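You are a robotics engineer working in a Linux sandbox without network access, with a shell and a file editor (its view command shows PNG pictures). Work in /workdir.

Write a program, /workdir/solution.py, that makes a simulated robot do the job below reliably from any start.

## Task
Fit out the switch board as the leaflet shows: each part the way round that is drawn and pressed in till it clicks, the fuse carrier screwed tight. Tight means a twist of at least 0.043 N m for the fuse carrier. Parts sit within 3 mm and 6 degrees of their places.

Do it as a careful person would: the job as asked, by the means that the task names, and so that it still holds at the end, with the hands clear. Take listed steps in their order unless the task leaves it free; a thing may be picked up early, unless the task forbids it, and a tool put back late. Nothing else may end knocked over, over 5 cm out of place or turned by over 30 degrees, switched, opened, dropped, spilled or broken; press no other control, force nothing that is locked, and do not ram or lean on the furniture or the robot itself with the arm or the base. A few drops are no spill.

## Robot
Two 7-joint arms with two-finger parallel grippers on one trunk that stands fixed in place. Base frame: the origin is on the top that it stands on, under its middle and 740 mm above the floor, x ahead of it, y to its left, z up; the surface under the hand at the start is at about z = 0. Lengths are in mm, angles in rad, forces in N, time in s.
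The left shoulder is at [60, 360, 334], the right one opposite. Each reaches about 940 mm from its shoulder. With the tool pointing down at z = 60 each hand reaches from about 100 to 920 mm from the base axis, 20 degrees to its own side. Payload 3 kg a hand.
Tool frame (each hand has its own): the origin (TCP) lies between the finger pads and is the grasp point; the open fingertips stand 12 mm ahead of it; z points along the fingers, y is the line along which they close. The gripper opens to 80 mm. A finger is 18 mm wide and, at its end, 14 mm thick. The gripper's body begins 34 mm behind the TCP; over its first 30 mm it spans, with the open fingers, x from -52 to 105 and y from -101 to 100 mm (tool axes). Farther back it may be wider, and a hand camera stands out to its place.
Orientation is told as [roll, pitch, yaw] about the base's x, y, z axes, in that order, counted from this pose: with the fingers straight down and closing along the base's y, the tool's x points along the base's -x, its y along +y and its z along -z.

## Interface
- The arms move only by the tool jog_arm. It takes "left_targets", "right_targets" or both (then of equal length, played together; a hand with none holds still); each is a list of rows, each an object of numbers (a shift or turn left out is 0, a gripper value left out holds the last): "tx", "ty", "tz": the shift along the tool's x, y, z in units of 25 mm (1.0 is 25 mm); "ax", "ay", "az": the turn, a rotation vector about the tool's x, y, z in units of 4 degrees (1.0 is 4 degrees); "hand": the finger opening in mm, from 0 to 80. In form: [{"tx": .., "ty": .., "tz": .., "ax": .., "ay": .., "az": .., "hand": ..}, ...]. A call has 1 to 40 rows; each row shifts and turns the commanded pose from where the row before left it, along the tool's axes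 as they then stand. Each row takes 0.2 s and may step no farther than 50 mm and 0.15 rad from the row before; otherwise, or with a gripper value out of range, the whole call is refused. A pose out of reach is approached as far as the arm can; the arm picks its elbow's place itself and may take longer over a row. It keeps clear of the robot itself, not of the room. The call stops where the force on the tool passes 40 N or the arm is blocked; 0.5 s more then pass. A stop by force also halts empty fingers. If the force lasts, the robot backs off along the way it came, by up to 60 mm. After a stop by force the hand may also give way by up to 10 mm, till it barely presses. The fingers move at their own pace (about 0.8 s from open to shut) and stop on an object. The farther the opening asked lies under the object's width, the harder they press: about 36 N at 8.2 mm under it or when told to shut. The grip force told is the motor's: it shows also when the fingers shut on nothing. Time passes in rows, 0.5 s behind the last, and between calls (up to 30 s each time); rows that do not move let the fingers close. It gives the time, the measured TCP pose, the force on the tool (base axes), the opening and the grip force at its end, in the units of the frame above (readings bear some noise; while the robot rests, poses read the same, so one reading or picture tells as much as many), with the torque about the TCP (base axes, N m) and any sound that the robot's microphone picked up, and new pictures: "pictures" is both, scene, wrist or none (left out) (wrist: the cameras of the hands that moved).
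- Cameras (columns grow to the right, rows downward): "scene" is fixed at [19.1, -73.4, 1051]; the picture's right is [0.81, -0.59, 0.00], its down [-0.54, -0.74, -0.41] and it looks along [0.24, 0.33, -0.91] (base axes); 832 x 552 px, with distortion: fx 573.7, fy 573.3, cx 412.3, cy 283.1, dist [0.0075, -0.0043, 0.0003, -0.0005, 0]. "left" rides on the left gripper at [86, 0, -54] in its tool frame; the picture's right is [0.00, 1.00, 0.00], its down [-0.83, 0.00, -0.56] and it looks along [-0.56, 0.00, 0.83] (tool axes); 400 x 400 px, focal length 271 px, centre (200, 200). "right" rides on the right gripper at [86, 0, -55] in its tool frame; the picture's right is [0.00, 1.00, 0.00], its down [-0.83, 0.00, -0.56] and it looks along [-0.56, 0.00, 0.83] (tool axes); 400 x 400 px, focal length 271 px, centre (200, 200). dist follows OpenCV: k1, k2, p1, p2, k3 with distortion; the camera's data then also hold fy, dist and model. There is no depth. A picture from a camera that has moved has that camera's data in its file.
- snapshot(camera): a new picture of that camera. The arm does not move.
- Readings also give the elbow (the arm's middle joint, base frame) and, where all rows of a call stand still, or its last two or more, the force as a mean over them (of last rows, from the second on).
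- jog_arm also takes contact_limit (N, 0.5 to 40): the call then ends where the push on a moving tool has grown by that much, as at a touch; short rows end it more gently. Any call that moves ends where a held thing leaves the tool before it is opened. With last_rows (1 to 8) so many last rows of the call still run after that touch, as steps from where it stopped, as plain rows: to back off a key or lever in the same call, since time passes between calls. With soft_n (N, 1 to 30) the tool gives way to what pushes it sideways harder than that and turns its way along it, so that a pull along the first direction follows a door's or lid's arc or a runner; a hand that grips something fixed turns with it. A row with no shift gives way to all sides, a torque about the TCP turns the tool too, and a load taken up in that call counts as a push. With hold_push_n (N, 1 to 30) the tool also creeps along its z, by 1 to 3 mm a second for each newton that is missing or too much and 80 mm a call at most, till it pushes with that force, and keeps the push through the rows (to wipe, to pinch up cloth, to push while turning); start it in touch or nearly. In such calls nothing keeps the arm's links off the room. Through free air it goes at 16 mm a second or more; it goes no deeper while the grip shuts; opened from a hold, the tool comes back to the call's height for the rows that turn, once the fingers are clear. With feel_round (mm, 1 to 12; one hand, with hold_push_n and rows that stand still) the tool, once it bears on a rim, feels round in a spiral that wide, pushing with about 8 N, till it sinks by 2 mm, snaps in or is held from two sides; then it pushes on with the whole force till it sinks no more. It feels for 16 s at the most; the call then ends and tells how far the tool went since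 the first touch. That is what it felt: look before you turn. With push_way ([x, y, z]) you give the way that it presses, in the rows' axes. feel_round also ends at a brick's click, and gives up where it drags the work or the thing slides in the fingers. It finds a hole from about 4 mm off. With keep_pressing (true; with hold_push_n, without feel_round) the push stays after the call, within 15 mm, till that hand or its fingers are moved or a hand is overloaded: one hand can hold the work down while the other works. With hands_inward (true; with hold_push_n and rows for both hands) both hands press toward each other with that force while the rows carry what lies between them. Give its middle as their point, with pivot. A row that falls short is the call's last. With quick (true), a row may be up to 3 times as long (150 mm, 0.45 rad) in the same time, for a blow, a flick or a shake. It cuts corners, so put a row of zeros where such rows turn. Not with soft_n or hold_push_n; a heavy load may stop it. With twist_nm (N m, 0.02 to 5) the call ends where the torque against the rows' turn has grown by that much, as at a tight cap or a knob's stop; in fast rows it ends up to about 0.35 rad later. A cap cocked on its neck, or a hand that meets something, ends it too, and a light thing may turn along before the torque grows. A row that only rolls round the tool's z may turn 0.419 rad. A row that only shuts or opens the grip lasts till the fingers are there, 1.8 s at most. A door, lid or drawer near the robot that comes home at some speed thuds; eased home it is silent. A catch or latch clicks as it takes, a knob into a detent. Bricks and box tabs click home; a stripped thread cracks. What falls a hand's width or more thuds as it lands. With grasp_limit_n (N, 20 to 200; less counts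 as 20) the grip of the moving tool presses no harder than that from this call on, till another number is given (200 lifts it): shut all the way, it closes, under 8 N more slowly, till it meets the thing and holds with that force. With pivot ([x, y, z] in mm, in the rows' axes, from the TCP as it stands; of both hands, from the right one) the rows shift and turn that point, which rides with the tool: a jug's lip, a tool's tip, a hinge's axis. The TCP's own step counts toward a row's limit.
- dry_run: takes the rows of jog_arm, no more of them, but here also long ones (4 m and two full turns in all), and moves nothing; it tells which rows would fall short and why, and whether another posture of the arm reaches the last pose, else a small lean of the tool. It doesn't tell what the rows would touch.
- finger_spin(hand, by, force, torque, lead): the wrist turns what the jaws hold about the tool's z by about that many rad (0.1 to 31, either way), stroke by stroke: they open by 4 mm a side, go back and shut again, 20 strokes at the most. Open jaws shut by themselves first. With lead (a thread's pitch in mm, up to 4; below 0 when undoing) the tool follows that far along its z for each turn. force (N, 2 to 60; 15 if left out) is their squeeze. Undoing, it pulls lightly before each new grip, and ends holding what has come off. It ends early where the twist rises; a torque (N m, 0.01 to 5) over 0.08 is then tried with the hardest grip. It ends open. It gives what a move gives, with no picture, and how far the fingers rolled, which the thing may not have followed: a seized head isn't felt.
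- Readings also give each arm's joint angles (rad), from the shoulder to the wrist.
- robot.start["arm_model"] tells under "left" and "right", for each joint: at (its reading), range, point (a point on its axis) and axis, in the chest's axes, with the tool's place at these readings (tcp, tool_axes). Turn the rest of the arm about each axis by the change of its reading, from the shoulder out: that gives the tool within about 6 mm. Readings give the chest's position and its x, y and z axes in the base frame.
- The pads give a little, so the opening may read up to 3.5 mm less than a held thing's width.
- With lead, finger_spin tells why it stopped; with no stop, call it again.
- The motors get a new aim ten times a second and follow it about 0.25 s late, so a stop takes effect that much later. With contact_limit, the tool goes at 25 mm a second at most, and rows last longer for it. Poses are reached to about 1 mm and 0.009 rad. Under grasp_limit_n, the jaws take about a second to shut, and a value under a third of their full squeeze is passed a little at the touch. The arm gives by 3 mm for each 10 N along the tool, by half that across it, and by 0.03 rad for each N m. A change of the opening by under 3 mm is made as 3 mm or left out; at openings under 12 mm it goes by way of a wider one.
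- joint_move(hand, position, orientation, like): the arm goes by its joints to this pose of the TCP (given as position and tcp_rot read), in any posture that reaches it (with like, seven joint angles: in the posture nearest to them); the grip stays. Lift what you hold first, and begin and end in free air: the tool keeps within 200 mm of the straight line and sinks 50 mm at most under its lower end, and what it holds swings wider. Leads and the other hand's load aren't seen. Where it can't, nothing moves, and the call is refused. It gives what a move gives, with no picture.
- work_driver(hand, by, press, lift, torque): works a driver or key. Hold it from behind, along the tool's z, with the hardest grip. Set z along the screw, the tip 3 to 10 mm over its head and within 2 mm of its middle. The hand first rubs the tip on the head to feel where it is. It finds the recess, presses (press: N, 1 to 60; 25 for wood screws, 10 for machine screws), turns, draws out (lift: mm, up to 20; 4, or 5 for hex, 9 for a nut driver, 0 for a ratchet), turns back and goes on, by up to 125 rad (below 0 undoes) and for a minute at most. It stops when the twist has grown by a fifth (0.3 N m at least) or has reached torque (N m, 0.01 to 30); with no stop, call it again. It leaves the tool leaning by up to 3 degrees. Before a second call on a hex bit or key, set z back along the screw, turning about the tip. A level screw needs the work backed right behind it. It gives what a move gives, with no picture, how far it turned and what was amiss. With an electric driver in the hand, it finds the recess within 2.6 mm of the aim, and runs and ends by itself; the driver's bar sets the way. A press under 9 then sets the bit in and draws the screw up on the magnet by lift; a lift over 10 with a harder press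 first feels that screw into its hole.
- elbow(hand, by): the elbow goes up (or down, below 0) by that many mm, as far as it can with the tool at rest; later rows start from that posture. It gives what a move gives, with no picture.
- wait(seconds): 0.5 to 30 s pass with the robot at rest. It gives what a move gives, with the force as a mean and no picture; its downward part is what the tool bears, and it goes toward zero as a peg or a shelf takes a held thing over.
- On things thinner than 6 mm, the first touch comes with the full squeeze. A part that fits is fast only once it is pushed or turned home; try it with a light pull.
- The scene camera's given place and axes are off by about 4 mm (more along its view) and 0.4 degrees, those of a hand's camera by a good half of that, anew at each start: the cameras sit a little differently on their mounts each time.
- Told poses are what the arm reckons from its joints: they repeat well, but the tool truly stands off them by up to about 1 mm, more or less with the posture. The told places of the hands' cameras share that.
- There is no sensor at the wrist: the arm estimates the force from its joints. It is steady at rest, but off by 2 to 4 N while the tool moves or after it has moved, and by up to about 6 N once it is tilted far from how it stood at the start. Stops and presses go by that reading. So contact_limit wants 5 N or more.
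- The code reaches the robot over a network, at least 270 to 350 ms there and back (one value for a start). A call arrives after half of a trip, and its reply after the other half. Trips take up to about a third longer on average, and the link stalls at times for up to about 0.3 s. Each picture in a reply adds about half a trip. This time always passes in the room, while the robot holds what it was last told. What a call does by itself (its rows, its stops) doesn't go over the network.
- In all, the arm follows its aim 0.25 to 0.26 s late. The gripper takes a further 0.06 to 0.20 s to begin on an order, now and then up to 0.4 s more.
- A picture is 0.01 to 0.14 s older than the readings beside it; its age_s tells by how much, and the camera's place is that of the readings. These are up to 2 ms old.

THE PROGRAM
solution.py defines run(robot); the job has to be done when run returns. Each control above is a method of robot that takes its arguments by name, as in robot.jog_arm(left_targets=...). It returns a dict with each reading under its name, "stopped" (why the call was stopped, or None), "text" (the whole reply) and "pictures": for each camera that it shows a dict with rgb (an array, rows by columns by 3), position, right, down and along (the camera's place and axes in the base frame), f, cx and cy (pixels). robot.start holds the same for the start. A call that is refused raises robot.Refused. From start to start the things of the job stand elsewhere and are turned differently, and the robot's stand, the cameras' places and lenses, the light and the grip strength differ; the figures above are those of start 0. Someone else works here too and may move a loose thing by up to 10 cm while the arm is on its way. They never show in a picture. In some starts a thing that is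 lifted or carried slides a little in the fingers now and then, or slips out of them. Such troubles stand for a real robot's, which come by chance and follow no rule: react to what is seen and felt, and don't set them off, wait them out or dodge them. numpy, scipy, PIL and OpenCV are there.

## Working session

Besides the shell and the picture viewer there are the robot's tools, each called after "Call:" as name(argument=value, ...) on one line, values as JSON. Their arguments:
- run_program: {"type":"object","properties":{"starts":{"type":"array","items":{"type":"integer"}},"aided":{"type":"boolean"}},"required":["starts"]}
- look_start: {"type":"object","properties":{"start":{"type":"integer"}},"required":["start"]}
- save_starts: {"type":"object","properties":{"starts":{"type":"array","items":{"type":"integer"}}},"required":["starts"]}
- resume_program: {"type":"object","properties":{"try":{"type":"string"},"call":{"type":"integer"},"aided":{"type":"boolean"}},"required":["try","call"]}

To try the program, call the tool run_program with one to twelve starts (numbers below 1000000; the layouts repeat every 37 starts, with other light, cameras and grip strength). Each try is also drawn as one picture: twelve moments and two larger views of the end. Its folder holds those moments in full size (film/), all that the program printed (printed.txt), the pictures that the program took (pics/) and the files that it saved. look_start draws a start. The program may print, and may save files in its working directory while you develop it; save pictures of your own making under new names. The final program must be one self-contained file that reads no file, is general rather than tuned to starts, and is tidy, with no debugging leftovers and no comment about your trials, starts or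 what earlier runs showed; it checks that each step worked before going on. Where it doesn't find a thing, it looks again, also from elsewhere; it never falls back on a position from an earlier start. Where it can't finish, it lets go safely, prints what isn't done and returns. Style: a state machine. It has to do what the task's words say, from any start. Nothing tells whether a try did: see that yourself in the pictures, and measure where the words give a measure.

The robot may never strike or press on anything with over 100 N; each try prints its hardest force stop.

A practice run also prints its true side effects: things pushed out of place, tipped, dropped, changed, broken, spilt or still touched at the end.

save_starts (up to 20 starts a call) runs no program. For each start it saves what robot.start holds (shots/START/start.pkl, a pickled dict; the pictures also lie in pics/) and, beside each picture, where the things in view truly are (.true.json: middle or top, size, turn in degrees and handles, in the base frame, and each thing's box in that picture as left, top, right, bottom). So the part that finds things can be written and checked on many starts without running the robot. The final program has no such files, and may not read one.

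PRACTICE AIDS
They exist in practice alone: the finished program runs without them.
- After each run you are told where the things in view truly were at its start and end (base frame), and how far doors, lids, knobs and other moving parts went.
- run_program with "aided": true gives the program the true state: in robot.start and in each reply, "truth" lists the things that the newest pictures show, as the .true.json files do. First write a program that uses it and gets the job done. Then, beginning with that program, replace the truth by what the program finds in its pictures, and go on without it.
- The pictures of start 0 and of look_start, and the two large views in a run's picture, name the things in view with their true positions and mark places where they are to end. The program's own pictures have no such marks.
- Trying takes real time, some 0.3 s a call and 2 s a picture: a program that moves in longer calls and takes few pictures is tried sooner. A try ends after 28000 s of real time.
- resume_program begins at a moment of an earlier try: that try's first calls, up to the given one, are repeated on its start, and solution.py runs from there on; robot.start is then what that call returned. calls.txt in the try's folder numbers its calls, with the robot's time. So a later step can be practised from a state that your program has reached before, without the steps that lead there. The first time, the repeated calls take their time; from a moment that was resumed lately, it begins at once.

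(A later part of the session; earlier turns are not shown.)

```bash
cd /workdir; cat src/00_head.py src/30_arm.py src/35_motion.py
```

```text
"""Fits out the modular switch board with two arms, as its leaflet shows.

Lengths are in mm, angles in rad, poses are 4 x 4 matrices in the base frame.
"""
import collections
import copy
import enum
import itertools

import cv2
import numpy as np
from scipy.ndimage import gaussian_filter
from scipy.optimize import linear_sum_assignment
from scipy.spatial import ConvexHull
from scipy.spatial.transform import Rotation

# ----------------------------------------------------------------------------
# Geometry
# ----------------------------------------------------------------------------

X, Y, Z = np.eye(3)
DEG = np.pi / 180


def shift(x=0.0, y=0.0, z=0.0):
    pose = np.eye(4)
    pose[:3, 3] = x, y, z
    return pose


def turn(axis, angle=1.0):
    pose = np.eye(4)
    pose[:3, :3] = Rotation.from_rotvec(np.multiply(axis, angle)).as_matrix()
    return pose


def frame(x, y, z, origin=(0, 0, 0)):
    pose = np.eye(4)
    pose[:3] = np.column_stack([x, y, z, origin])
    pose[:3, :3] = Rotation.from_matrix(pose[:3, :3]).as_matrix()
    return pose


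inv = np.linalg.inv


def apply(pose, points):
    return np.asarray(points, float) @ pose[:3, :3].T + pose[:3, 3]


def norm(vectors):
    return np.linalg.norm(vectors, axis=-1)


def unit(vectors):
    return vectors / np.maximum(norm(vectors), 1e-9)[..., None]


def twist(start, end):
    """Shift and rotation vector from one pose to another, in the first one's axes."""
    step = inv(start) @ end
    return np.r_[step[:3, 3], Rotation.from_matrix(step[:3, :3]).as_rotvec()]


def moved(pose, step):
    return pose @ shift(*step[:3]) @ turn(step[3:])


def raised(pose, height):
    return shift(z=height) @ pose


def gap(a, b):
    return norm(a[:3, 3] - b[:3, 3])


# ----------------------------------------------------------------------------
# Kinematics and clearances
# ----------------------------------------------------------------------------

DOWN = frame(-X, Y, -Z)
FOLDED = 2.81
CAMERA = frame(Y, (-0.8274, 0, -0.5616), (-0.5616, 0, 0.8274), (86, 0, -54.5))


def spun(axis, angles):
    """Rotation matrices about one axis, for an array of angles."""
    cross = np.cross(np.eye(3), axis)
    angles = np.asarray(angles)[..., None, None]
    return np.eye(3) + np.sin(angles) * cross + (1 - np.cos(angles)) * (cross @ cross)


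def times(matrices, vectors):
    return (matrices @ np.asarray(vectors)[..., None])[..., 0]


def angle_about(axis, start, end):
    return np.arctan2(np.cross(start, end) @ axis, (start * end).sum(-1) - (start @ axis) * (end @ axis))


def two_turns(outer, inner, start, end):
    """Both pairs of angles about two square axes that take start to end (nan if none)."""
    start, end = np.broadcast_arrays(unit(start), unit(end))
    a, b = (end @ outer)[..., None], (start @ inner)[..., None]
    rest = 1 - a ** 2 - b ** 2
    side = np.sqrt(np.where(rest > -1e-3, np.maximum(rest, 0), np.nan)) * np.cross(outer, inner)
    between = np.stack([a * outer + b * inner + side, a * outer + b * inner - side])
    return angle_about(outer, between, end), angle_about(inner, start, between)


def hand_balls(opening):
    """Balls (x, y, z, radius) that fill the hand, in its tool frame."""
    balls = [(x, y, -43, 9) for x in (-9, 9) for y in np.linspace(-92, 92, 15)]
    balls += [(0, y, -75, 24 if abs(y) > 50 else 32) for y in np.linspace(-80, 80, 7)]
    balls += [(-39, y, z, 15) for y in (-7, 7) for z in (-53, -68)]
    balls += [(*centre, 9) for centre in apply(CAMERA, block(12, 12, -23, -11))]
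    balls += [(60, 0, -88, 14), (0, 0, -130, 58), (0, 0, -190, 55)]
    for s in (-1, 1):
        balls += [(x, s * (opening / 2 + y), z, 5) for x in (-4.5, 4.5) for y in (5, 9.5) for z in (7, -2)]
        balls += [(0, s * (opening / 2 + 13), -14, 10), (0, s * (opening / 2 + 16), -27, 11)]
    return np.array(balls, float)


ROUGH_HAND = np.array([(0, y, -60, 50) for y in (-65, 0, 65)] + [(75, 0, -62, 38), (0, 0, -150, 65), (0, 0, 0, 35)])


def load_balls(shape, pose):
    """Balls that roughly fill a held thing."""
    radius = min((shape.high - shape.low).min() / 2, 10.0)
    spans = [np.linspace(a + radius, b - radius, int((b - a) / 24) + 2) for a, b in zip(shape.low, shape.high)]
    centres = apply(pose, np.unique(list(itertools.product(*spans)), axis=0))
    return np.c_[centres, np.full(len(centres), radius)]


class Kinematics:
    """One seven-joint arm, built from the model that the robot tells."""

    SWINGS = np.r_[0, np.outer([0.04, 0.1, *np.arange(0.2, 3.1, 0.13)], [1, -1]).ravel()]

    def __init__(self, model, chest):
        self.at = np.array(model["at"])
        self.low, self.high = np.array(model["range"]).T
        self.high[3] = min(self.high[3], FOLDED)
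        self.axes = unit(np.array(model["axis"]) @ chest[:3, :3].T)
        self.points = apply(chest, model["point"])
        self.tool = chest @ frame(*model["tool_axes"], model["tcp"])
        self.shoulder = self.points[0]
        shoulder, _, upper, elbow, wrist = self.points[:5]
        forearm = self.axes[4] * np.sign(self.axes[4] @ (elbow - wrist))
        balls = [(0, shoulder + s * 65 * self.axes[1], 66) for s in (-1, 1)]
        balls += [(1, shoulder + k * (upper - shoulder), 62) for k in (0.3, 0.55, 0.8)]
        balls += [(2, elbow + s * 50 * self.axes[3], 62) for s in (-1, 1)]
        balls += [(4, wrist + k * forearm, 58) for k in (360, 290, 220, 0)]
        balls += [(4, wrist + k * forearm + 70 * self.axes[5], 52) for k in (160, 80, 0)]
        self.ball_link, self.ball_centre, self.ball_radius = (np.array(column) for column in zip(*balls))

    def links(self, joints):
        """How each link has moved from the model's posture, for rows of joint angles."""
        moves = np.tile(np.eye(4), (len(joints), 7, 1, 1))
        for j in range(7):
            moves[:, j, :3, :3] = spun(self.axes[j], joints[:, j] - self.at[j])
            moves[:, j, :3, 3] = self.points[j] - moves[:, j, :3, :3] @ self.points[j]
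            if j:
                moves[:, j] = moves[:, j - 1] @ moves[:, j]
        return moves

    def tool_poses(self, joints):
        return self.links(joints)[:, 6] @ self.tool

    def balls(self, joints):
        moves = self.links(joints)[:, self.ball_link]
        return times(moves[..., :3, :3], self.ball_centre) + moves[..., :3, 3]

    def postures(self, poses):
        """Postures that reach each pose, sampled along the last joint; nan where there is none."""
        axes, shoulder, elbow, wrist = self.axes, self.shoulder, self.points[3], self.points[4]
        whole = poses @ inv(self.tool)
        outward = poses[:, :3, 3] - shoulder
        level = whole[:, :3, :3].transpose(0, 2, 1) @ np.cross(Z, outward)[..., None]
        d7 = self.SWINGS - angle_about(axes[6], axes[5], level[..., 0])[:, None]
        back = spun(axes[6], -d7)
        rotation = whole[:, None, :3, :3] @ back
        carried = times(back, wrist - self.points[6]) + self.points[6]
        stretch = times(whole[:, None, :3, :3], carried) + whole[:, None, :3, 3] - shoulder
        a, b = wrist - elbow, shoulder - elbow
        cosine = (a @ a + b @ b - (stretch ** 2).sum(-1)) / (2 * norm(a) * norm(b))
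        folded = angle_about(axes[3], a, b)
        d4 = folded - np.arccos(np.where(abs(cosine) <= 1, cosine, np.nan))
        bend = spun(axes[3], d4)
        seen = times(bend.swapaxes(-1, -2), b) - a
        d5, d6 = two_turns(axes[4], axes[5], times(rotation.swapaxes(-1, -2), -stretch), seen)
        upper = rotation @ (bend @ spun(axes[4], d5) @ spun(axes[5], d6)).swapaxes(-1, -2)
        d1, d2 = two_turns(axes[0], axes[1], axes[2], upper @ axes[2])
        left = (spun(axes[0], d1) @ spun(axes[1], d2)).swapaxes(-1, -2) @ upper
        across = unit(np.cross(axes[2], axes[3]))
        d3 = angle_about(axes[2], across, left @ across)
        joints = np.stack(np.broadcast_arrays(d1, d2, d3, d4, d5, d6, d7), -1) + self.at
        middle = (self.low + self.high) / 2
        joints = (joints - middle + np.pi) % (2 * np.pi) - np.pi + middle
        return np.moveaxis(joints, 2, 0).reshape(len(poses), -1, 7)

    def strain(self, joints):
        """How awkward postures are; inf at a joint's end."""
        spare = np.minimum(joints - self.low, self.high - joints)
        cost = 0.35 * abs(joints[..., 2]) + 0.25 * abs(joints[..., 4]) + 1.0 * (joints[..., 5] < 0.1)
        cost += 4 * np.maximum(0.22 - spare, 0).sum(-1) + 2 * np.maximum(0.8 - joints[..., 3], 0)
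        cost += 0.5 * np.maximum(abs(joints[..., [0, 2]]) - 1.3, 0).sum(-1)
        return np.where(spare.min(-1) > 0.03, cost, np.inf)

    def follow(self, joints, poses):
        """Where short straight moves to the poses leave the joints; nan if they fall short."""
        for _ in range(7):
            moves = self.links(joints)
            tool = moves[:, 6] @ self.tool
            error = np.c_[(poses - tool)[:, :3, 3] / 300,
                          Rotation.from_matrix(poses[:, :3, :3] @ tool[:, :3, :3].swapaxes(1, 2)).as_rotvec()]
            axes = times(moves[..., :3, :3], self.axes)
            points = times(moves[..., :3, :3], self.points) + moves[..., :3, 3]
            jacobian = np.concatenate([np.cross(axes, tool[:, None, :3, 3] - points) / 300, axes], 2)
            step = times(jacobian, np.linalg.solve(jacobian.swapaxes(1, 2) @ jacobian + 1e-4 * np.eye(6),
                                                   error[..., None])[..., 0])
            joints = joints + step / np.maximum(1, abs(step).max(1, keepdims=True) / 0.25)
        return np.where(norm(error)[:, None] < 0.004, joints, np.nan)


def clearance(centres, radii, obstacles, floor=0.0):
    """The least free space round each set of balls."""
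    free = centres[..., 2] - radii - floor
    low, high = centres.reshape(-1, 3).min(0), centres.reshape(-1, 3).max(0)
    for obstacle in obstacles:
        if obstacle.distance((low + high) / 2) < norm(high - low) / 2 + radii.max() + 40:
            free = np.minimum(free, obstacle.distance(centres) - radii)
    return free.min(-1)


def ball_clearance(centres, radii, others, other_radii):
    squares = ((centres ** 2).sum(-1)[..., None] + (others ** 2).sum(-1)[..., None, :]
               - 2 * centres @ others.swapaxes(-1, -2))
    return (np.sqrt(np.maximum(squares, 0)) - radii[:, None] - other_radii).min((-1, -2))


def placed(poses, balls):
    return balls[:, :3] @ poses[..., :3, :3].swapaxes(-1, -2) + poses[..., None, :3, 3]


# ----------------------------------------------------------------------------
# Moving a hand
# ----------------------------------------------------------------------------

class Setback(Exception):
    """A step did not work; the state machine looks again, round a place if one is given, and plans anew."""

    def __init__(self, message, place=None):
        super().__init__(message)
        self.place = place


class Missing(Setback):
    """A part is nowhere to be seen; the whole bench is searched again."""


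TOUCH = 7.0
TWIST, LEAD = 0.06, 1.0
IN_FINGERS = (3, 0.4, 3, 0.01, 0.12, 0.01)


def rows_for(step, stride):
    """The rows of jog_arm that make a straight shift and an even turn."""
    count = min(int(max(norm(step[:3]) / stride, norm(step[3:]) / 0.1)) + 1, 40)
    shifts = Rotation.from_rotvec(-np.outer(np.arange(count), step[3:]) / count).apply(step[:3] / count)
    return [dict(zip(("tx", "ty", "tz", "ax", "ay", "az"), np.r_[s / 25, step[3:] / count / (4 * DEG)].tolist()))
            for s in shifts]


class Hand:
    """One arm with its gripper and camera."""

    OWN_BALLS = 5

    def __init__(self, name, arm, robot, readings, room):
        self.name, self.arm, self.robot, self.readings, self.room = name, arm, robot, readings, room
        self.side = np.sign(arm.shoulder[1])
        self.partner = None
        self.mount, self.bench = np.eye(4), None
        self.load, self.grip, self.width = None, None, 0.0
        self.sounds, self.snags, self.chance = "", [], np.random.default_rng(0)
        self.parked = self.home(55 * DEG, 330, 450, 0.4) if self.side > 0 else self.home(-12 * DEG, 310, 450)

    def home(self, bearing, radius, height, shoulder=None):
        """An easy posture with the fingers down, if asked with the first joint near a given angle."""
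        pose = shift(*self.arm.shoulder[:2], height) @ turn(Z, bearing) @ shift(radius) @ DOWN
        postures = self.arm.postures(pose[None])[0]
        costs = self.arm.strain(postures)
        return postures[np.nanargmin(costs if shoulder is None else costs + 2 * abs(postures[:, 0] - shoulder))]

    def reading(self, key):
        return np.array(self.readings[f"{self.name}_{key}"], float)

    @property
    def pose(self):
        pose = shift(*self.reading("position"))
        pose[:3, :3] = Rotation.from_euler("xyz", self.reading("tcp_rot")).as_matrix()
        return pose @ DOWN

    @property
    def joints(self):
        return self.reading("joint angles")

    @property
    def opening(self):
        return float(self.reading("gripper_width"))

    def balls(self):
        balls = hand_balls(self.opening)
        return balls if self.load is None else np.vstack([balls, load_balls(self.load.shape, self.grip)])

    def call(self, control, **arguments):
        reply = getattr(self.robot, control)(**arguments)
        self.readings.update(reply)
        self.sounds += str(reply.get("heard", ""))
        return reply

    # Planning

    def body_clearance(self, joints, balls, obstacles, partner_joints):
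        """Free space round the arm's links, and between this arm, its own shoulder and the other arm."""
        arm, other, own = self.arm, self.partner.arm, self.OWN_BALLS
        links = arm.balls(joints)
        hand = placed(arm.tool_poses(joints), balls)
        others = np.vstack([other.balls(partner_joints[None])[0],
                            placed(other.tool_poses(partner_joints[None])[0], ROUGH_HAND)])
        other_radii = np.r_[other.ball_radius, ROUGH_HAND[:, 3]]
        return np.min([clearance(links[:, own:], arm.ball_radius[own:], obstacles),
                       ball_clearance(hand, balls[:, 3], links[:, :own], arm.ball_radius[:own]) - 8,
                       ball_clearance(np.hstack([links, hand]), np.r_[arm.ball_radius, balls[:, 3]],
                                      others, other_radii) - 18], 0)

    def reach(self, paths, balls, ignore=(), wanted=8.0):
        """Cost and first posture for each short path of tool poses; inf where it can't be done."""
        paths, obstacles = np.asarray(paths), self.room.obstacles(ignore)
        costs, postures = np.full(len(paths), np.inf), np.zeros((len(paths), 7))
        if not len(paths):
            return costs, postures
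        free = clearance(placed(paths, balls), balls[:, 3], obstacles, floor=-wanted).min(1)
        free[(placed(paths, balls)[..., 2] - balls[:, 3]).min((1, 2)) < 0] = -1
        chosen = np.flatnonzero(free > 0)
        if not len(chosen):
            return costs, postures
        every = self.arm.postures(paths[chosen, 0])
        strain = self.arm.strain(every) + sum(3.0 * (abs(every - snag).max(-1) < 0.35) for snag in self.snags)
        family = (3 * np.arange(4)[:, None] + np.sign(np.round(self.arm.SWINGS / 0.7))).ravel()
        best = np.array([np.where(family == f, strain, np.inf).argmin(1) for f in np.unique(family)]).T
        row, column = np.nonzero(np.isfinite(np.take_along_axis(strain, best, 1)))
        path, first, cost = chosen[row], every[row, best[row, column]], strain[row, best[row, column]]
        joints = first
        for k in range(paths.shape[1]):
            if k and len(path):
                joints = self.arm.follow(joints, paths[path, k])
                cost = np.maximum(cost, self.arm.strain(joints))
            path, first, joints, cost = (a[np.isfinite(cost)] for a in (path, first, joints, cost))
            if len(path) and k in (0, paths.shape[1] - 1):
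                spare = self.body_clearance(joints, balls, obstacles, self.partner.parked)
                cost = cost + np.where(spare > 0, np.maximum(0, 1 - spare / 25) / 2, np.inf)
        cost = cost + 2 * np.maximum(0, 1 - free[path] / wanted) + 0.08 * abs(first - self.joints).max(1)
        for bump in self.room.bumps:
            near = inv(bump) @ paths[path, -1]
            cost += 2.0 * (norm(near[:, :3, 3]) < 15) * (abs(near[:, 1, 1]) > 0.9) * (near[:, 2, 2] > 0.93)
        for i in np.argsort(-cost):
            costs[path[i]], postures[path[i]] = cost[i], first[i]
        return costs, postures

    def headroom(self, joints):
        """For rows of joint angles: the tool's places, the free space round the arm and the hand's height."""
        poses, balls = self.arm.tool_poses(joints), self.balls()
        obstacles = self.room.obstacles() + [Obstacle(sheet.pose, sheet.half, 15) for sheet in self.room.leaflets]
        centres = placed(poses, balls)
        free = np.minimum(clearance(centres, balls[:, 3], obstacles),
                          self.body_clearance(joints, balls, obstacles, self.partner.joints))
        return poses[:, :3, 3], free, (centres[..., 2] - balls[:, 3]).min(1)

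    def leg_is_free(self, start, end):
        """Whether a straight move in joint space keeps clear, high and near the straight line."""
        share = np.linspace(0, 1, int(abs(end - start).max() / 0.06) + 3)[:, None]
        places, free, lowest = self.headroom(start + (end - start) * share)
        covered = share[:, 0] * abs(end - start).max()
        needed = np.minimum(min(free[0], 8.0) - 3 + 40 * covered, min(free[-1], 8.0) - 3 + 40 * covered[::-1])
        line = places[0] + (places[-1] - places[0]) * share
        return ((free >= np.minimum(needed, 24)).all() and lowest.min() > min(lowest[0], lowest[-1], 75) - 8
                and norm(places - line).max() < 150 and places[:, 2].min() > min(places[0, 2], places[-1, 2]) - 35)

    def waypoints(self, joints):
        """Postures above, behind and outside this one, by which a way may lead."""
        pose = self.arm.tool_poses(joints[None])[0]
        outward = pose[:3, 3] - self.arm.shoulder
        bearing = np.arctan2(outward[1], outward[0])
        level = shift(*(np.clip(norm(outward[:2]), 380, 480) * unit(outward[:2]) - outward[:2]))
        poses = np.array([raised(pose, 70), raised(pose @ shift(z=-90), 70), raised(level @ pose, 60),
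                          raised(level @ pose, 190)])
        every = self.arm.postures(poses)
        cost = self.arm.strain(every) + np.nan_to_num(norm(every - joints))
        points = [q[c.argmin()] for q, c in zip(every, cost) if np.isfinite(c.min())]
        wrist = np.clip(joints[6], self.arm.low[6] + 0.2, self.arm.high[6] - 0.2)
        homes = [np.r_[self.home(bearing, 400, height)[:6], wrist] for height in (220, 340)]
        return points + homes + [self.between(points[-1], homes[-1])] * bool(points)

    def between(self, start, end):
        """The posture midway between two, with the tool brought midway between their poses."""
        poses, middle = self.arm.tool_poses(np.array([start, end])), (start + end) / 2
        joints = self.arm.follow(middle[None], moved(poses[0], twist(*poses) / 2)[None])
        return joints[0] if np.isfinite(self.arm.strain(joints)[0]) else middle

    def in_the_open(self, joints):
        places, free, lowest = self.headroom(joints)
        pointing_down = self.arm.tool_poses(joints)[:, 2, 2] < -0.4
        return (free > 22) & (lowest > 72) & (abs(places[:, 0] - 300) < 240) & (places[:, 2] < 560) & pointing_down

    def explore(self, start, goal, stops):
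        """The postures of a way that is found by growing a tree from either end; none if the trees don't meet."""
        trees = [[[start]], [[goal]]]
        for attempt in range(900):
            own, other = trees[attempt % 2], trees[1 - attempt % 2]
            aim = self.chance.choice([*stops, *[other[-1][-1]] * 4]) + self.chance.normal(0, 0.4, 7)
            trail = min(own, key=lambda trail: norm(trail[-1] - aim))
            steps = unit(unit(aim - trail[-1]) + self.chance.normal(0, 0.25, (12, 7))) * 0.55
            joints = np.clip(trail[-1] + steps, self.arm.low + 0.07, self.arm.high - 0.07)
            joints = joints[self.in_the_open(joints)]
            if len(joints) and self.leg_is_free(trail[-1], joints[0]):
                own.append(trail + [joints[0]])
                link = min(other, key=lambda trail: norm(trail[-1] - joints[0]))
                if self.leg_is_free(joints[0], link[-1]):
                    return own[-1][1:] + link[1:]
        return []

    def shortest_way(self, nodes):
        """The postures that lead from the first node to the second, or None."""
        trails, done = [(0.0, [0])], set()
        while trails:
            trails.sort(key=lambda trail: -trail[0] - abs(nodes[trail[1][-1]] - nodes[1]).max())
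            length, trail = trails.pop()
            last = trail[-1]
            if last in done or (last and not self.leg_is_free(nodes[trail[-2]], nodes[last])):
                continue
            if last == 1:
                return [nodes[i] for i in trail[1:]]
            done.add(last)
            trails += [(length + 0.4 + abs(node - nodes[last]).max(), trail + [i])
                       for i, node in enumerate(nodes) if i not in done]
        return None

    def route(self, goal):
        start = self.joints
        if self.leg_is_free(start, goal):
            return [goal]
        stops = np.array([self.between(start, goal), self.home(0, 400, 380),
                          *self.waypoints(start), *self.waypoints(goal)])
        stops = list(stops[self.in_the_open(stops)])
        way = (self.shortest_way([start, goal, *stops])
               or self.shortest_way([start, goal, *self.explore(start, goal, stops)]))
        if not way:
            raise Setback(f"the {self.name} arm has no free way")
        return way

    # Moving

    def travel(self, goal, pose=None):
        """Goes through free air to a posture, whose tool pose may be given exactly."""
        self.snags.append(goal)
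        for joints in self.route(goal):
            self.swing(joints, pose if joints is goal else None)
        self.snags.pop()

    def swing(self, joints, pose=None, halvings=4):
        """One straight leg in joint space, in shorter pieces if the robot refuses it whole."""
        aim = self.arm.tool_poses(joints[None])[0] if pose is None else pose
        angles = Rotation.from_matrix((aim @ DOWN)[:3, :3]).as_euler("xyz")
        try:
            reply = self.call("joint_move", hand=self.name, position=aim[:3, 3].tolist(), orientation=angles.tolist(),
                              like=joints.tolist())
        except self.robot.Refused as refusal:
            if not halvings:
                self.relax()
                raise Setback(f"the {self.name} arm refused a move: {refusal}")
            self.swing((self.joints + joints) / 2, None, halvings - 1)
            return self.swing(joints, pose, halvings - 1)
        self.check_load()
        if reply["stopped"]:
            raise Setback(f"the {self.name} arm was stopped: {reply['stopped']}", self.pose[:3, 3])

    def relax(self):
        """Brings the joints away from their ends."""
        joints = np.clip(self.joints, self.arm.low + 0.08, self.arm.high - 0.08)
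        if abs(joints - self.joints).max() > 0.05:
            self.slide(self.arm.tool_poses(joints[None])[0], contact_limit=TOUCH)

    def park(self):
        if abs(self.parked - self.joints).max() > 0.2:
            self.travel(self.parked)

    def jog(self, rows, **options):
        return self.call("jog_arm", **{f"{self.name}_targets": rows}, **options)

    def slide(self, goal, stride=15.0, **options):
        """A short straight move; tells whether it got there."""
        self.jog(rows_for(twist(self.pose, goal), stride), **options)
        return gap(self.pose, goal) < 3.5

    def feel_to(self, goal, stride):
        """Moves till the hand is there or has been stopped twice by a touch; tells whether it got there."""
        return any(self.slide(goal, stride, contact_limit=TOUCH) for _ in range(2))

    def ease(self, goal, toward):
        """A short straight move that must touch nothing."""
        arrived = self.feel_to(goal, 5.0)
        self.check_load()
        if not arrived:
            self.room.bumps.append(goal)
            raise Setback(f"the {self.name} hand touched something on its way to {toward}", goal[:3, 3])

    def settle(self, goal):
        """Takes up what a move has left over."""
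        for _ in range(2):
            if gap(self.pose, goal) > 0.7:
                self.slide(goal)

    def lower(self, most):
        """Sinks till the load stands on something."""
        self.slide(raised(self.pose, -most), max(1.5, most / 30), contact_limit=5)

    def upright(self, point):
        """The pose at a point with the fingers straight down, turned as they are now."""
        closing = unit(self.pose[:3, 1] * (1, 1, 0))
        return frame(np.cross(closing, -Z), closing, -Z, point)

    def withdraw(self, distance):
        self.slide(self.pose @ shift(z=-distance))

    def press(self, limit, steps=16):
        """Pushes along the fingers, step by step, till something snaps in or the limit is reached, and eases off."""
        aim, force = self.pose, np.zeros(3)
        for _ in range(steps):
            if self.snapped or -force[2] > limit or norm(force) > 34:
                break
            step = np.r_[np.clip(0.1 * force[:2], -0.6, 0.6), 3.0 if -force[2] < 15 else 1.5, 0, 0, 0]
            stopped = self.jog(rows_for(step, 5.0))["stopped"]
            aim, force = self.pose if stopped else moved(aim, step), self.reading("force") @ self.pose[:3, :3]
        self.jog(rows_for(twist(aim, self.pose), 5.0))

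    def spin(self, angle):
        """Screws what lies between the fingers; tells how far it went and whether the twist rose to its measure."""
        reply = self.call("finger_spin", hand=self.name, by=angle, force=15.0, torque=TWIST,
                          lead=float(np.sign(angle)) * LEAD)
        return abs(reply["fingers rolled"]), "twist" in str(reply["stopped"])

    @property
    def snapped(self):
        return "snap" in self.sounds or "click" in self.sounds

    def set_fingers(self, opening, **options):
        if abs(opening - self.opening) > 1:
            self.jog([{"hand": float(opening)}], **options)

    # Holding

    def close_on(self, thing, width, slack=4.0):
        """Shuts the fingers and takes the thing as the load if they stop at its width."""
        if self.jog([{"hand": 0.0}])["stopped"] or not -slack < self.opening - width < 2.5:
            found = self.opening
            self.room.bumps.append(self.pose)
            self.set_fingers(min(max(found, width) + 10, OPEN))
            raise Setback(f"the fingers met {found:.0f} mm where the {thing.kind} has {width:.0f}", thing.middle)
        self.load, self.grip, self.width = thing, inv(self.pose) @ thing.pose, self.opening
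        span = apply(self.grip, thing.shape.corners)[:, 1]
        self.grip[1, 3] -= (span.min() + span.max()) / 2 * (thing.kind not in ("back box", "board"))

    def check_load(self):
        if self.load is not None and self.opening < self.width - 8:
            thing, self.load = self.load, None
            self.room.fallen.add(thing.kind)
            raise Setback(f"the {thing.kind} slipped out of the fingers", self.pose[:3, 3])

    def let_go(self, spare=10.0):
        self.set_fingers(min(self.opening + spare, OPEN))
        thing, self.load = self.load, None
        thing.pose = self.pose @ self.grip
        return thing

    # Looking

    def look(self):
        return View(self, self.robot.snapshot(camera=self.name)["pictures"][self.name]).behind_fingers()

    def measure_grip(self, view):
        """Finds how the load has shifted in the fingers and, if its face is in sight, which way round it is."""
        load = self.load

        def fitted(x, z, tilt):
            guess = view.tool @ shift(x, 0, z) @ turn(Y, tilt * DEG) @ self.grip
            return fit(load.shape, guess, [view], IN_FINGERS, view.tool, backdrop=None)

        pose, support = fitted(0, 0, 0)
        if support < 0.55 or norm(twist(view.tool @ self.grip, pose)[3:]) > 5 * DEG:
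            slips = itertools.product((0, -4, 4), (0, -5, 5, 10), (0, -8, 8, -17, 17))
            pose, support = max((fitted(*slip) for slip in slips),
                                key=lambda result: result[1] - 0.3 * norm(twist(result[0], pose)[3:]))
        if support < 0.35:
            return False
        load.pose = pose
        if self.grip[2, 2] < -0.7:
            self.room.read_face(load, view)
        self.grip = inv(view.tool) @ load.pose
        return True

    def behind_load(self, view):
        if self.load is None:
            return view
        return view.behind(*[apply(view.tool @ self.grip, points) for points, _ in self.load.shape.solids])
```

```bash
cd /workdir; sed -n 85,112p runs/048_start166/trace.txt | cut -c1-400; sed -n 205,230p runs/048_start166/calls.txt; ls runs/048_start166/pics | sed -n 1,400p | tr '\n' ' ' | cut -c1-2500
```

```text
   #202 grip [0.71 0.71 0.1 ] [0.05 0.16 0.26] [0.03 0.62 0.1 ]
   #202 follow board True [0.77] [-0.02  0.15 -0.16] 0.0 [('wooden back box', [-0.2, 0.6, -10.9], -90.0, 0), ('grid plate', [-0.2, 0.6, 14.1], 90.0, 0)]
   #204 jog_arm stopped in row 6 (right hand): the force on the tool changed by as much as was asked; the  {} F [-0.6, 1.1, 0.7] w 45.1
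   entered [ 0.09 -0.15 11.28  0.01  0.    0.  ]
   #211 jog_arm None {'heard': 'snap'} F [-1.9, -1.2, 13.2] w 45.1
   pressed [-0.25 -0.52  1.89 -0.01  0.01 -0.  ] snap
#214 566s VERIFY white switch
   #215 follow board True [0.78] [-1.02 -1.04  0.13] 0.1 [('wooden back box', [-0.2, 0.6, -11.0], -90.0, 0), ('grid plate', [-0.2, 0.6, 14.0], 90.0, 0)]
   seen 0.47 [ 0.53  0.18 -0.83 -0.    0.    0.  ] True
   way 3.2 white switch [390. 378.  11.] left HAND_OVER tilt 0 w 40.0 cpu 0.2
#215 566s FETCH white switch
   #220 follow white switch True [ 0.69 -0.93  0.7   0.67] [0.53 0.76 0.1 ] 0.1 [('white switch', [-0.4, -1.1, 0.2], -177.0, 86)]
   #222 follow white switch True [ 0.75 -0.9   0.75  0.76] [-0.26  0.1  -0.4 ] 0.2 [('white switch', [-0.2, -1.2, 0.6], -177.0, 86)]
   #224 jog_arm stopped in row 1 (left hand): the force on the tool passed its limit at 112 N (the reading {} F [1.4, 1.1, 0.1] w 40.0
FETCH: the fingers met 40 mm where the white switch has 40
#225 586s RECOVER white switch
#226 588s LOOK_AROUND white switch
   things fan regulator 513,79; socket 485,177; fuse stand 262,685; fuse holder 315,299; red switch 217,246; pilot lamp 248,82; knob 201,672; fuse carrier 186,612; charging port 432,0; white switch 200,40; board 370,127; white switch 390,377 clutter 21
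   way 1.9 white switch [200.  41.  11.] right SET_DOWN tilt 8 w 48.0 cpu 4.7
#235 611s FETCH white switch
   #238 follow white switch True [ 0.65 -0.75  0.45  0.66] [ 0.22 -0.51 -0.03] 0.0 [('white switch', [-0.5, -0.1, 0.0], 24.0, 86)]
   #240 follow white switch True [ 0.49 -0.64  0.34  0.49] [ 0.01  0.23 -0.06] 0.2 [('white switch', [-0.5, -0.3, 0.1], 24.0, 86)]
#243 631s SET_DOWN white switch
   #246 grip [0.51 0.66 0.33] [-1.89 -0.58  3.71] [ 0.21  1.21 -0.44]
   #248 jog_arm stopped in row 5 (right hand): the force on the tool changed by as much as was asked; the  {} F [-0.5, 0.8, 0.5] w 45.1
   way 0.3 white switch [428. -89.  11.] left HAND_OVER tilt 0 w 40.0 cpu 0.1
#250 650s FETCH white switch
   #256 follow white switch True [ 0.7  -0.88  0.69  0.67] [ 0.96 -0.27 -0.28] 0.4 [('white switch', [1.3, -0.4, 0.3], 174.0, 86)]
205 553.6 s jog_arm
206 554.6 s jog_arm
207 555.7 s jog_arm
208 556.7 s jog_arm
209 557.8 s jog_arm
210 558.9 s jog_arm
211 560.1 s jog_arm
212 562.2 s jog_arm
213 564.4 s jog_arm
214 566.3 s jog_arm
215 566.7 s snapshot
216 570.5 s joint_move
217 573.9 s joint_move
218 576.4 s joint_move
219 577.6 s jog_arm
220 578.0 s snapshot
221 581.1 s jog_arm
222 581.5 s snapshot
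223 583.6 s jog_arm
224 585.0 s jog_arm
225 586.3 s jog_arm
226 588.0 s jog_arm
227 590.1 s joint_move
228 594.4 s joint_move
229 594.7 s snapshot
230 601.1 s joint_move
000_left.json 000_left.png 000_right.json 000_right.png 000_scene.json 000_scene.png 006_right.json 006_right.png 009_right.json 009_right.png 012_right.json 012_right.png 014_right.json 014_right.png 018_left.json 018_left.png 021_left.json 021_left.png 024_left.json 024_left.png 027_left.json 027_left.png 030_left.json 030_left.png 032_left.json 032_left.png 036_left.json 036_left.png 044_right.json 044_right.png 046_right.json 046_right.png 053_right.json 053_right.png 063_right.json 063_right.png 065_right.json 065_right.png 073_right.json 073_right.png 082_right.json 082_right.png 084_right.json 084_right.png 090_right.json 090_right.png 099_right.json 099_right.png 101_right.json 101_right.png 115_left.json 115_left.png 117_left.json 117_left.png 124_left.json 124_left.png 126_left.json 126_left.png 137_left.json 137_left.png 141_left.json 141_left.png 143_left.json 143_left.png 152_left.json 152_left.png 155_right.json 155_right.png 157_right.json 157_right.png 162_right.json 162_right.png 168_right.json 168_right.png 170_right.json 170_right.png 185_right.json 185_right.png 189_left.json 189_left.png 191_left.json 191_left.png 198_left.json 198_left.png 202_right.json 202_right.png 205_right.json 205_right.png 210_left.json 210_left.png 212_left.json 212_left.png 219_left.json 219_left.png 222_right.json 222_right.png 224_right.json 224_right.png 229_right.json 229_right.png 234_right.json 234_right.png 236_right.json 236_right.png 249_right.json 249_right.png 255_left.json 255_left.png 257_left.json 257_left.png 264_left.json 264_left.png 269_right.json 269_right.png 271_right.json 271_right.png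 274_right.json 274_right.png 276_right.json 276_right.png 283_right.json 283_right.png 293_left.json 293_left.png 295_left.json 295_left.png 301_left.json 301_left.png 304_right.json 304_right.png 306_right.json 306_right.png 311_right.json 311_right.png 316_right.json 316_right.png 318_right.json 318_right.png 329_right.json 329_right.png 331_right.json 331_right.png 333_right.json 333_right.png 339_right.json 339_right.png 349_left.json 349_left.png 351_left.json 351_left.png 359_left.json 359_left.png 362_right.json 362_right.png 364_right.json 364_right.png 369_right.json 369_right.png 373_right.json 373_right.png 375_right.json 375_right.png 387_right.json 387_right.png 390_right.json 390_right.png 392_right.json 392_right.png 398_right.json 398_right.png 400_right.json 400_right.png 413_right.json 413_right.png 417_right.json 417_right.png 419_right.
```

```bash
cd /workdir; cat src/50_job.py
```

```text
# ----------------------------------------------------------------------------
# The job
# ----------------------------------------------------------------------------

State = enum.Enum("State", "RISE SURVEY CHOOSE FETCH HAND_OVER SET_DOWN INSERT PRESS SCREW VERIFY "
                           "RECOVER LOOK_AROUND FINISH END")

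TOURS = {"right": [(360, -230, 0), (360, 0, 0), (240, -10, 180), (330, -200, 180)],
         "left": [(360, 210, 0), (360, 440, 0), (360, 670, 0), (330, 700, 180), (370, 480, 180), (350, 240, 180),
                  (240, 130, 180)]}
PUSH = 29.0
IN_SEAT = (1, 1, 2, 0.01, 0.01, 0.01)
PATIENCE, CHORES = 14, 14


class Job:
    """The state machine. Each state is a method that gives the next state."""

    def __init__(self, robot):
        readings = dict(robot.start)
        chest = frame(*readings["chest axes"], readings["chest position"])
        arms = {name: Kinematics(readings["arm_model"][name], chest) for name in TOURS}
        self.room = Room([arm.shoulder for arm in arms.values()], readings["pictures"]["scene"]["position"])
        self.hands = [Hand(name, arm, robot, readings, self.room) for name, arm in arms.items()]
        for hand, partner in zip(self.hands, self.hands[::-1]):
            hand.partner = partner
        self.planner = Planner(self.room, self.hands)
        self.way = self.seat = self.purpose = self.worker = self.setback = self.rest = self.place = None
        self.setbacks = self.chores = self.surveys = 0
        self.put_in = self.caught = self.looked = False
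        self.pushes, self.turned = 0, 0.0

    def work(self):
        state = State.RISE
        while state is not State.END:
            try:
                state = getattr(self, state.name.lower())()
            except Exception as error:
                print(f"{state.name}: {error}")
                self.setbacks += 1
                self.setback = error if isinstance(error, Setback) else Setback(error)
                state = State.END if state is State.FINISH else State.RECOVER

    @property
    def step(self):
        return self.room.steps[0]

    @property
    def holder(self):
        return next((hand for hand in self.hands if hand.load is not None), None)

    @property
    def held(self):
        """The parts that are neither loose nor fitted."""
        return [hand.load for hand in self.hands if hand.load is not None] + self.room.steps[:1] * self.put_in

    def go(self, hand, posture, pose):
        """Takes a hand to a pose, with the other arm out of its way."""
        self.worker = hand
        hand.partner.park()
        hand.travel(posture, pose)

    # Finding things

    def rise(self):
        for hand in self.hands:
            hand.slide(raised(hand.pose, 100), 40)
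        return State.SURVEY

    def survey(self):
        views = []
        for hand in self.hands:
            own = []
            for x, y, heading in TOURS[hand.name]:
                poses = np.array([shift(x + dx, y, 245 + dz) @ turn(Z, (heading + 50 * self.surveys + yaw) * DEG) @ DOWN
                                  for dx, dz in ((0, 0), (-40, 0), (40, 0), (0, 50)) for yaw in (0, -25, 25)])
                costs, postures = hand.reach(poses[:, None], hand.balls(), wanted=20)
                best = (costs + np.arange(len(poses)) / 4).argmin()
                own += self.look_from(costs[best], hand, postures[best], poses[best])
            if hand.bench is None:
                calibrate(hand, own)
            views += own
        self.room.find_big_parts(views, self.held)
        if not self.surveys:
            self.room.chart_furniture(views)
        if self.setbacks > 6:
            self.room.things = [thing for thing in self.room.things if thing.sure or thing.kind in BIG_PARTS]
        others = self.room.find_small_parts(views, self.held)
        if not self.surveys:
            self.room.clutter = others
        self.surveys += 1
        return State.CHOOSE

    def look_around(self):
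        views, place = [], self.place * (1, 1, 0)
        for yaw in (0, 120, 240):
            side = turn(Z, (yaw + 50 * self.setbacks) * DEG)[:3, 0]
            views += self.look_from(*self.planner.viewpoint(place, side))
        if views:
            self.room.find_big_parts(views, self.held, place)
            self.room.find_small_parts(views, self.held, place)
        self.looked = True
        return State.CHOOSE

    def look_from(self, cost, hand, posture, pose):
        """The picture from a pose, in a list that is empty if there is no way there."""
        try:
            if np.isfinite(cost):
                self.go(hand, posture, pose)
                return [hand.behind_load(hand.look())]
        except Setback as setback:
            if setback.place is not None:
                raise
        return []

    # Deciding

    def choose(self):
        room = self.room
        if not room.steps:
            return State.FINISH
        if room.base not in room.things + self.held:
            raise Missing("the back box is not in sight")
        if self.holder:
            return self.purpose
        if self.put_in:
            return State.VERIFY
        parts = [thing for thing in room.things if thing.kind == self.step.kind]
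        lost = room.fallen & set(room.missing([])) if self.setbacks < 4 else ()
        if lost or not parts:
            raise Missing(f"no {min(lost, default=self.step.kind)} is in sight")
        early = room.done < 2 and self.chores < CHORES - 5
        self.way = self.planner.rescue() or early and self.planner.preparation() or self.planner.next_way(parts)
        if not self.way or self.chores > CHORES:
            raise Setback(f"neither hand can bring the {self.step.kind} to its seat", parts[0].middle)
        return State.FETCH

    # Handling

    def fetch(self):
        _, thing, hand, grip, width, posture, purpose, _, _ = self.way
        kind, planned = thing.kind, thing.pose @ inv(grip)
        self.go(hand, posture, approach(planned)[0])
        hand.set_fingers(min(width + SPARE, OPEN))
        hand.snags.append(posture)
        for distance in (HOVER / 3, 0.0):
            view = self.room.past_screens(hand.look(), thing)
            hidden = thing.kind in SMALL_PARTS and view.shows(apply(thing.pose, thing.shape.bulk)).mean() < 0.3
            if not (hidden or thing.follow([view], 0.42 if distance else 0.3) or self.looked and not distance):
                raise Setback(f"the {kind} is not where it was", thing.middle)
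            facing = thing.pose[2, 2] > 0.9 and thing.pose[:3, 2] @ unit(view.eye - thing.middle) > 0.6
            if facing and not hidden and not thing.askew:
                self.room.read_face(thing, view)
            goal = thing.pose @ inv(grip)
            if thing.kind != kind or gap(goal, planned) > 6 or norm(twist(goal, planned)[3:]) > 0.15:
                hand.snags.pop()
                hand.slide(approach(planned)[0])
                return State.CHOOSE
            hand.ease(goal @ shift(z=-distance), f"the {kind}")
        hand.close_on(thing, width, width / 2 if purpose is State.SET_DOWN else 4.0)
        hand.snags.pop()
        self.room.things.remove(thing)
        self.rest = rests_for(thing)[0] if self.way.goal is None else self.way.goal
        self.purpose, self.looked = purpose, False
        thing.askew = kind in SMALL_PARTS and (thing.askew or abs(self.rest[2, 2] - thing.pose[2, 2]) > 0.2)
        hand.slide(approach(goal)[0])
        hand.check_load()
        return State.CHOOSE

    def hand_over(self):
        giver, taker, thing = self.holder, self.holder.partner, self.holder.load
        taking, width = taking_grip(thing.kind, giver.grip)
        cost, giving, posture, pose = self.planner.meeting(giver, giver.grip, taking)
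        if not np.isfinite(cost):
            self.purpose = State.SET_DOWN
            raise Setback("the hands have no room to meet")
        self.go(giver, giving, pose @ inv(giver.grip))
        giver.measure_grip(giver.look())
        thing.pose = giver.pose @ giver.grip
        self.worker = taker
        taker.set_fingers(min(width + 18, OPEN))
        taker.travel(posture, approach(thing.pose @ inv(taking))[0])
        for distance in (HOVER / 3, 0.0):
            giver.check_load()
            thing.pose, _ = fit(thing.shape, thing.pose, [taker.look()], (2, 1, 2, 0.01, 0.06, 0.01), giver.pose,
                                backdrop=None)
            taker.ease(thing.pose @ inv(taking) @ shift(z=-distance), f"the {thing.kind}")
        taker.close_on(thing, width)
        giver.let_go(22)
        giver.withdraw(HOVER)
        taker.check_load()
        taker.measure_grip(taker.look())
        self.rest = np.eye(4)
        fits = abs(taker.grip[1, 1]) > 0.9 or thing.kind == "fuse carrier"
        self.purpose = State.INSERT if fits and thing.kind == self.step.kind else State.SET_DOWN
        return State.CHOOSE

    def set_down(self):
        hand, thing = self.holder, self.holder.load
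        poses, later = self.planner.destinations(thing, self.rest, self.way.spare)
        costs, postures = self.planner.grasp_costs(hand, thing, poses, [hand.grip] * len(poses), hand.opening)
        if not np.isfinite(costs + later).any():
            self.way = self.way._replace(spare=())
            raise Setback(f"there is no room to set the {thing.kind} down")
        best = (costs + later).argmin()
        self.go(hand, postures[best], approach(poses[best] @ inv(hand.grip))[0])
        goal = poses[best] @ inv(hand.grip)
        if thing.kind in SMALL_PARTS and hand.measure_grip(hand.look()):
            goal = raised(goal, -apply(goal @ hand.grip, thing.shape.corners)[:, 2].min())
        hand.feel_to(goal @ shift(z=-3), 4.0)
        hand.check_load()
        doubt = 18 if thing.askew else 6
        if gap(hand.pose, goal) > doubt + 3:
            raise Setback(f"something lies where the {thing.kind} was to go", poses[best][:3, 3])
        hand.lower(doubt)
        hand.let_go()
        thing.pose = rested(thing.shape, poses[best], thing.middle)
        hand.withdraw(HOVER)
        self.chores += 1
        if thing.askew:
            self.room.fallen.add(thing.kind)
            self.place = thing.middle
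            return State.LOOK_AROUND
        self.room.things.append(thing)
        return State.CHOOSE

    # Fitting

    def aim(self, height):
        """The tool's pose that holds the part this high over its seat."""
        return self.room.base.pose @ self.seat @ shift(z=height) @ inv(self.worker.grip)

    def height(self):
        return twist(self.aim(0) @ self.worker.grip, self.worker.pose @ self.worker.grip)[2]

    def insert(self):
        hand, step, base = self.holder, self.step, self.room.base
        cost, posture, self.seat = self.planner.seating(hand, step, hand.grip)
        if not np.isfinite(cost):
            return State.SET_DOWN
        self.worker = hand
        planned = self.aim(HOVER)
        self.go(hand, posture, planned)
        hand.snags.append(posture)
        for height in (step.depth + 15, step.depth + 2):
            view = hand.look()
            if not hand.measure_grip(view) or step.kind in MODULES and not hand.load.sure:
                self.purpose = State.SET_DOWN
                raise Setback(f"the {step.kind} sits badly in the fingers")
            hidden = step.kind == "grid plate" and (self.looked or gap(view.tool, planned) > 20)
            if not (hidden or base.follow([hand.behind_load(view)], 0.33 if self.looked else 0.42)):
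                raise Setback("the board is not where it was", base.middle)
            if hand.load.kind != step.kind or norm(twist(self.aim(HOVER), planned)[3:]) > 0.5:
                self.purpose = State.INSERT if hand.load.kind == step.kind else State.SET_DOWN
                hand.snags.pop()
                hand.slide(planned)
                return State.CHOOSE
            hand.ease(self.aim(height), "the seat")
        hand.snags.pop()
        hand.settle(self.aim(height))
        hand.sounds = ""
        self.enter(hand, step)
        if step.kind != "fuse carrier":
            hand.press(PUSH)
        part = hand.let_go(8)
        self.put_in, self.pushes, self.turned = True, 0, 0.0
        if step.kind == "fuse carrier":
            return State.SCREW
        if step.kind == "grid plate":
            base.kind, base.shape, self.seat = "board", board([step]), step.seats[0]
            base.pose = rested(base.shape, turn(Z, np.arctan2(part.pose[1, 0], part.pose[0, 0])), part.middle)
        hand.withdraw(HOVER)
        self.caught = hand.snapped
        return State.VERIFY

    def enter(self, hand, step):
        """Lowers the part into its seat, feeling round for the opening if it stands on the rim."""
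        entered = 5.0 if step.kind == "fuse carrier" else step.depth - 4.5
        hand.slide(self.aim(0), 3.0, contact_limit=TOUCH + 1)
        if self.height() > entered:
            hand.press(10, steps=int((self.height() - entered) / 3) + 3)
        if self.height() > entered:
            hand.jog([{}] * 3, hold_push_n=10.0, feel_round=3.5)
        hand.check_load()
        if self.height() > entered:
            hand.withdraw(HOVER - self.height())
            self.purpose = State.SET_DOWN if self.setbacks % 3 == 2 else State.INSERT
            puzzling = self.setbacks % 3 == 1 or not self.room.done
            raise Setback(f"the {step.kind} did not enter its seat", self.room.base.middle if puzzling else None)

    def press(self):
        """Pushes a part home with the fingertips."""
        hand, kind = self.worker, self.step.kind
        top = SHAPES[kind].bulk[:, 2].max() if kind in SMALL_PARTS else 0.0
        aside = -12.0 if "switch" in kind else 0.0
        goal = hand.upright(apply(self.room.base.pose @ self.seat, (0, aside, top + FINGERTIP)))
        hand.set_fingers(14 if kind == "fan regulator" else 0)
        hand.ease(raised(goal, self.step.depth + 4), f"the {kind}")
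        hand.sounds = ""
        hand.slide(raised(goal, -3), 3.0, contact_limit=TOUCH)
        hand.press(PUSH + 3)
        self.pushes += 1
        flush = hand.pose[2, 3] < goal[2, 3] + 1 and self.room.base.pose[2, 3] < 2.5
        hand.withdraw(HOVER)
        self.caught = hand.snapped or flush and self.pushes > 2
        return State.VERIFY

    def screw(self):
        """Turns the carrier down its thread till it meets the twist twice running."""
        hand = self.worker
        hand.set_fingers(CAP + 9)
        hand.ease(hand.upright(apply(self.room.base.pose @ self.seat, (0, 0, 18))), "the fuse carrier")
        rises = 0
        for _ in range(5):
            angle, risen = hand.spin(7.0)
            self.turned, rises = self.turned + angle, rises + 1 if risen else 0
            if rises == 2 or not angle + risen:
                break
        self.caught = rises == 2 and self.turned > np.pi
        if rises and not self.caught:
            hand.spin(-self.turned - 1)
            self.turned = 0.0
        hand.set_fingers(CAP + 12)
        hand.withdraw(HOVER)
        return State.VERIFY

    def hover(self):
        """Brings an empty hand over the seat, unless one is there."""
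        above = raised(self.room.base.pose @ self.seat, HOVER)
        if gap(self.worker.pose @ shift(z=FINGERTIP), above) > 30:
            options = [(hand, grip, *self.planner.seating(hand, self.step, grip))
                       for hand in self.hands for grip in front_grips(self.step.kind)[0]]
            hand, grip, cost, posture, seat = min(options, key=lambda option: option[2])
            if not np.isfinite(cost):
                raise Setback(f"neither hand reaches the {self.step.kind} in its seat")
            self.go(hand, posture, raised(self.room.base.pose @ seat, HOVER) @ inv(grip))
        return self.worker

    def verify(self):
        """A part is fitted once it has clicked or is tight, and a picture shows it in its seat."""
        room, kind, hand = self.room, self.step.kind, self.hover()
        view = hand.look()
        if not room.base.follow([view], 0.45):
            if kind == "grid plate" and not self.caught:
                self.take_back()
            raise Setback("the board is not where it was", room.base.middle)
        seat = room.base.pose @ self.seat
        guesses = [raised(seat, height) for height in (0, 4, 8)]
        _, support = best_fit(SHAPES[kind], guesses, [view], IN_SEAT, seat, backdrop=None)
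        if not self.caught:
            if support < 0.4 or self.pushes > 2:
                self.take_back()
                raise Setback(f"the {kind} is not in its seat", seat[:3, 3])
            self.setbacks += 1
            return State.FINISH if self.setbacks > PATIENCE else State.SCREW if kind == "fuse carrier" else State.PRESS
        if support < 0.2:
            raise Setback(f"the {kind} does not show in its seat", seat[:3, 3])
        if kind == "grid plate":
            room.base.pose = arrow_way(seat, [view]) @ shift(z=-DECK)
        room.done += 1
        room.base.shape = board(STEPS[:room.done])
        self.put_in = self.caught = False
        self.setbacks = self.chores = 0
        return State.CHOOSE

    # Trouble

    def take_back(self):
        """Counts the part that was put in as loose again, to be looked for and lifted off."""
        base = self.room.base
        self.put_in = False
        if self.step.kind == "grid plate":
            base.kind, base.shape = "back box", SHAPES["back box"]
            base.pose = rested(base.shape, base.pose, base.middle)
        self.room.fallen.add(self.step.kind)

    def recover(self):
        if self.setbacks > PATIENCE:
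            return State.FINISH
        hand = self.worker
        if hand is not None:
            _, free, lowest = hand.headroom(hand.joints[None])
            if free[0] < 10 or lowest[0] < 45:
                hand.withdraw(50)
        if isinstance(self.setback, Missing) or self.setbacks % 5 == 0 and not self.holder:
            return State.SURVEY
        self.place = self.setback.place
        return State.CHOOSE if self.place is None else State.LOOK_AROUND

    def finish(self):
        for step in self.room.steps:
            print(f"Not done: the {step.kind} is not fitted.")
        if self.holder:
            hand = self.holder
            try:
                self.set_down()
            except Setback:
                hand.lower(hand.pose[2, 3])
                hand.set_fingers(min(hand.opening + 10, OPEN))
                hand.load = None
                hand.withdraw(HOVER)
        for hand in self.hands:
            hand.park()
        return State.END


def run(robot):
    Job(robot).work()
```

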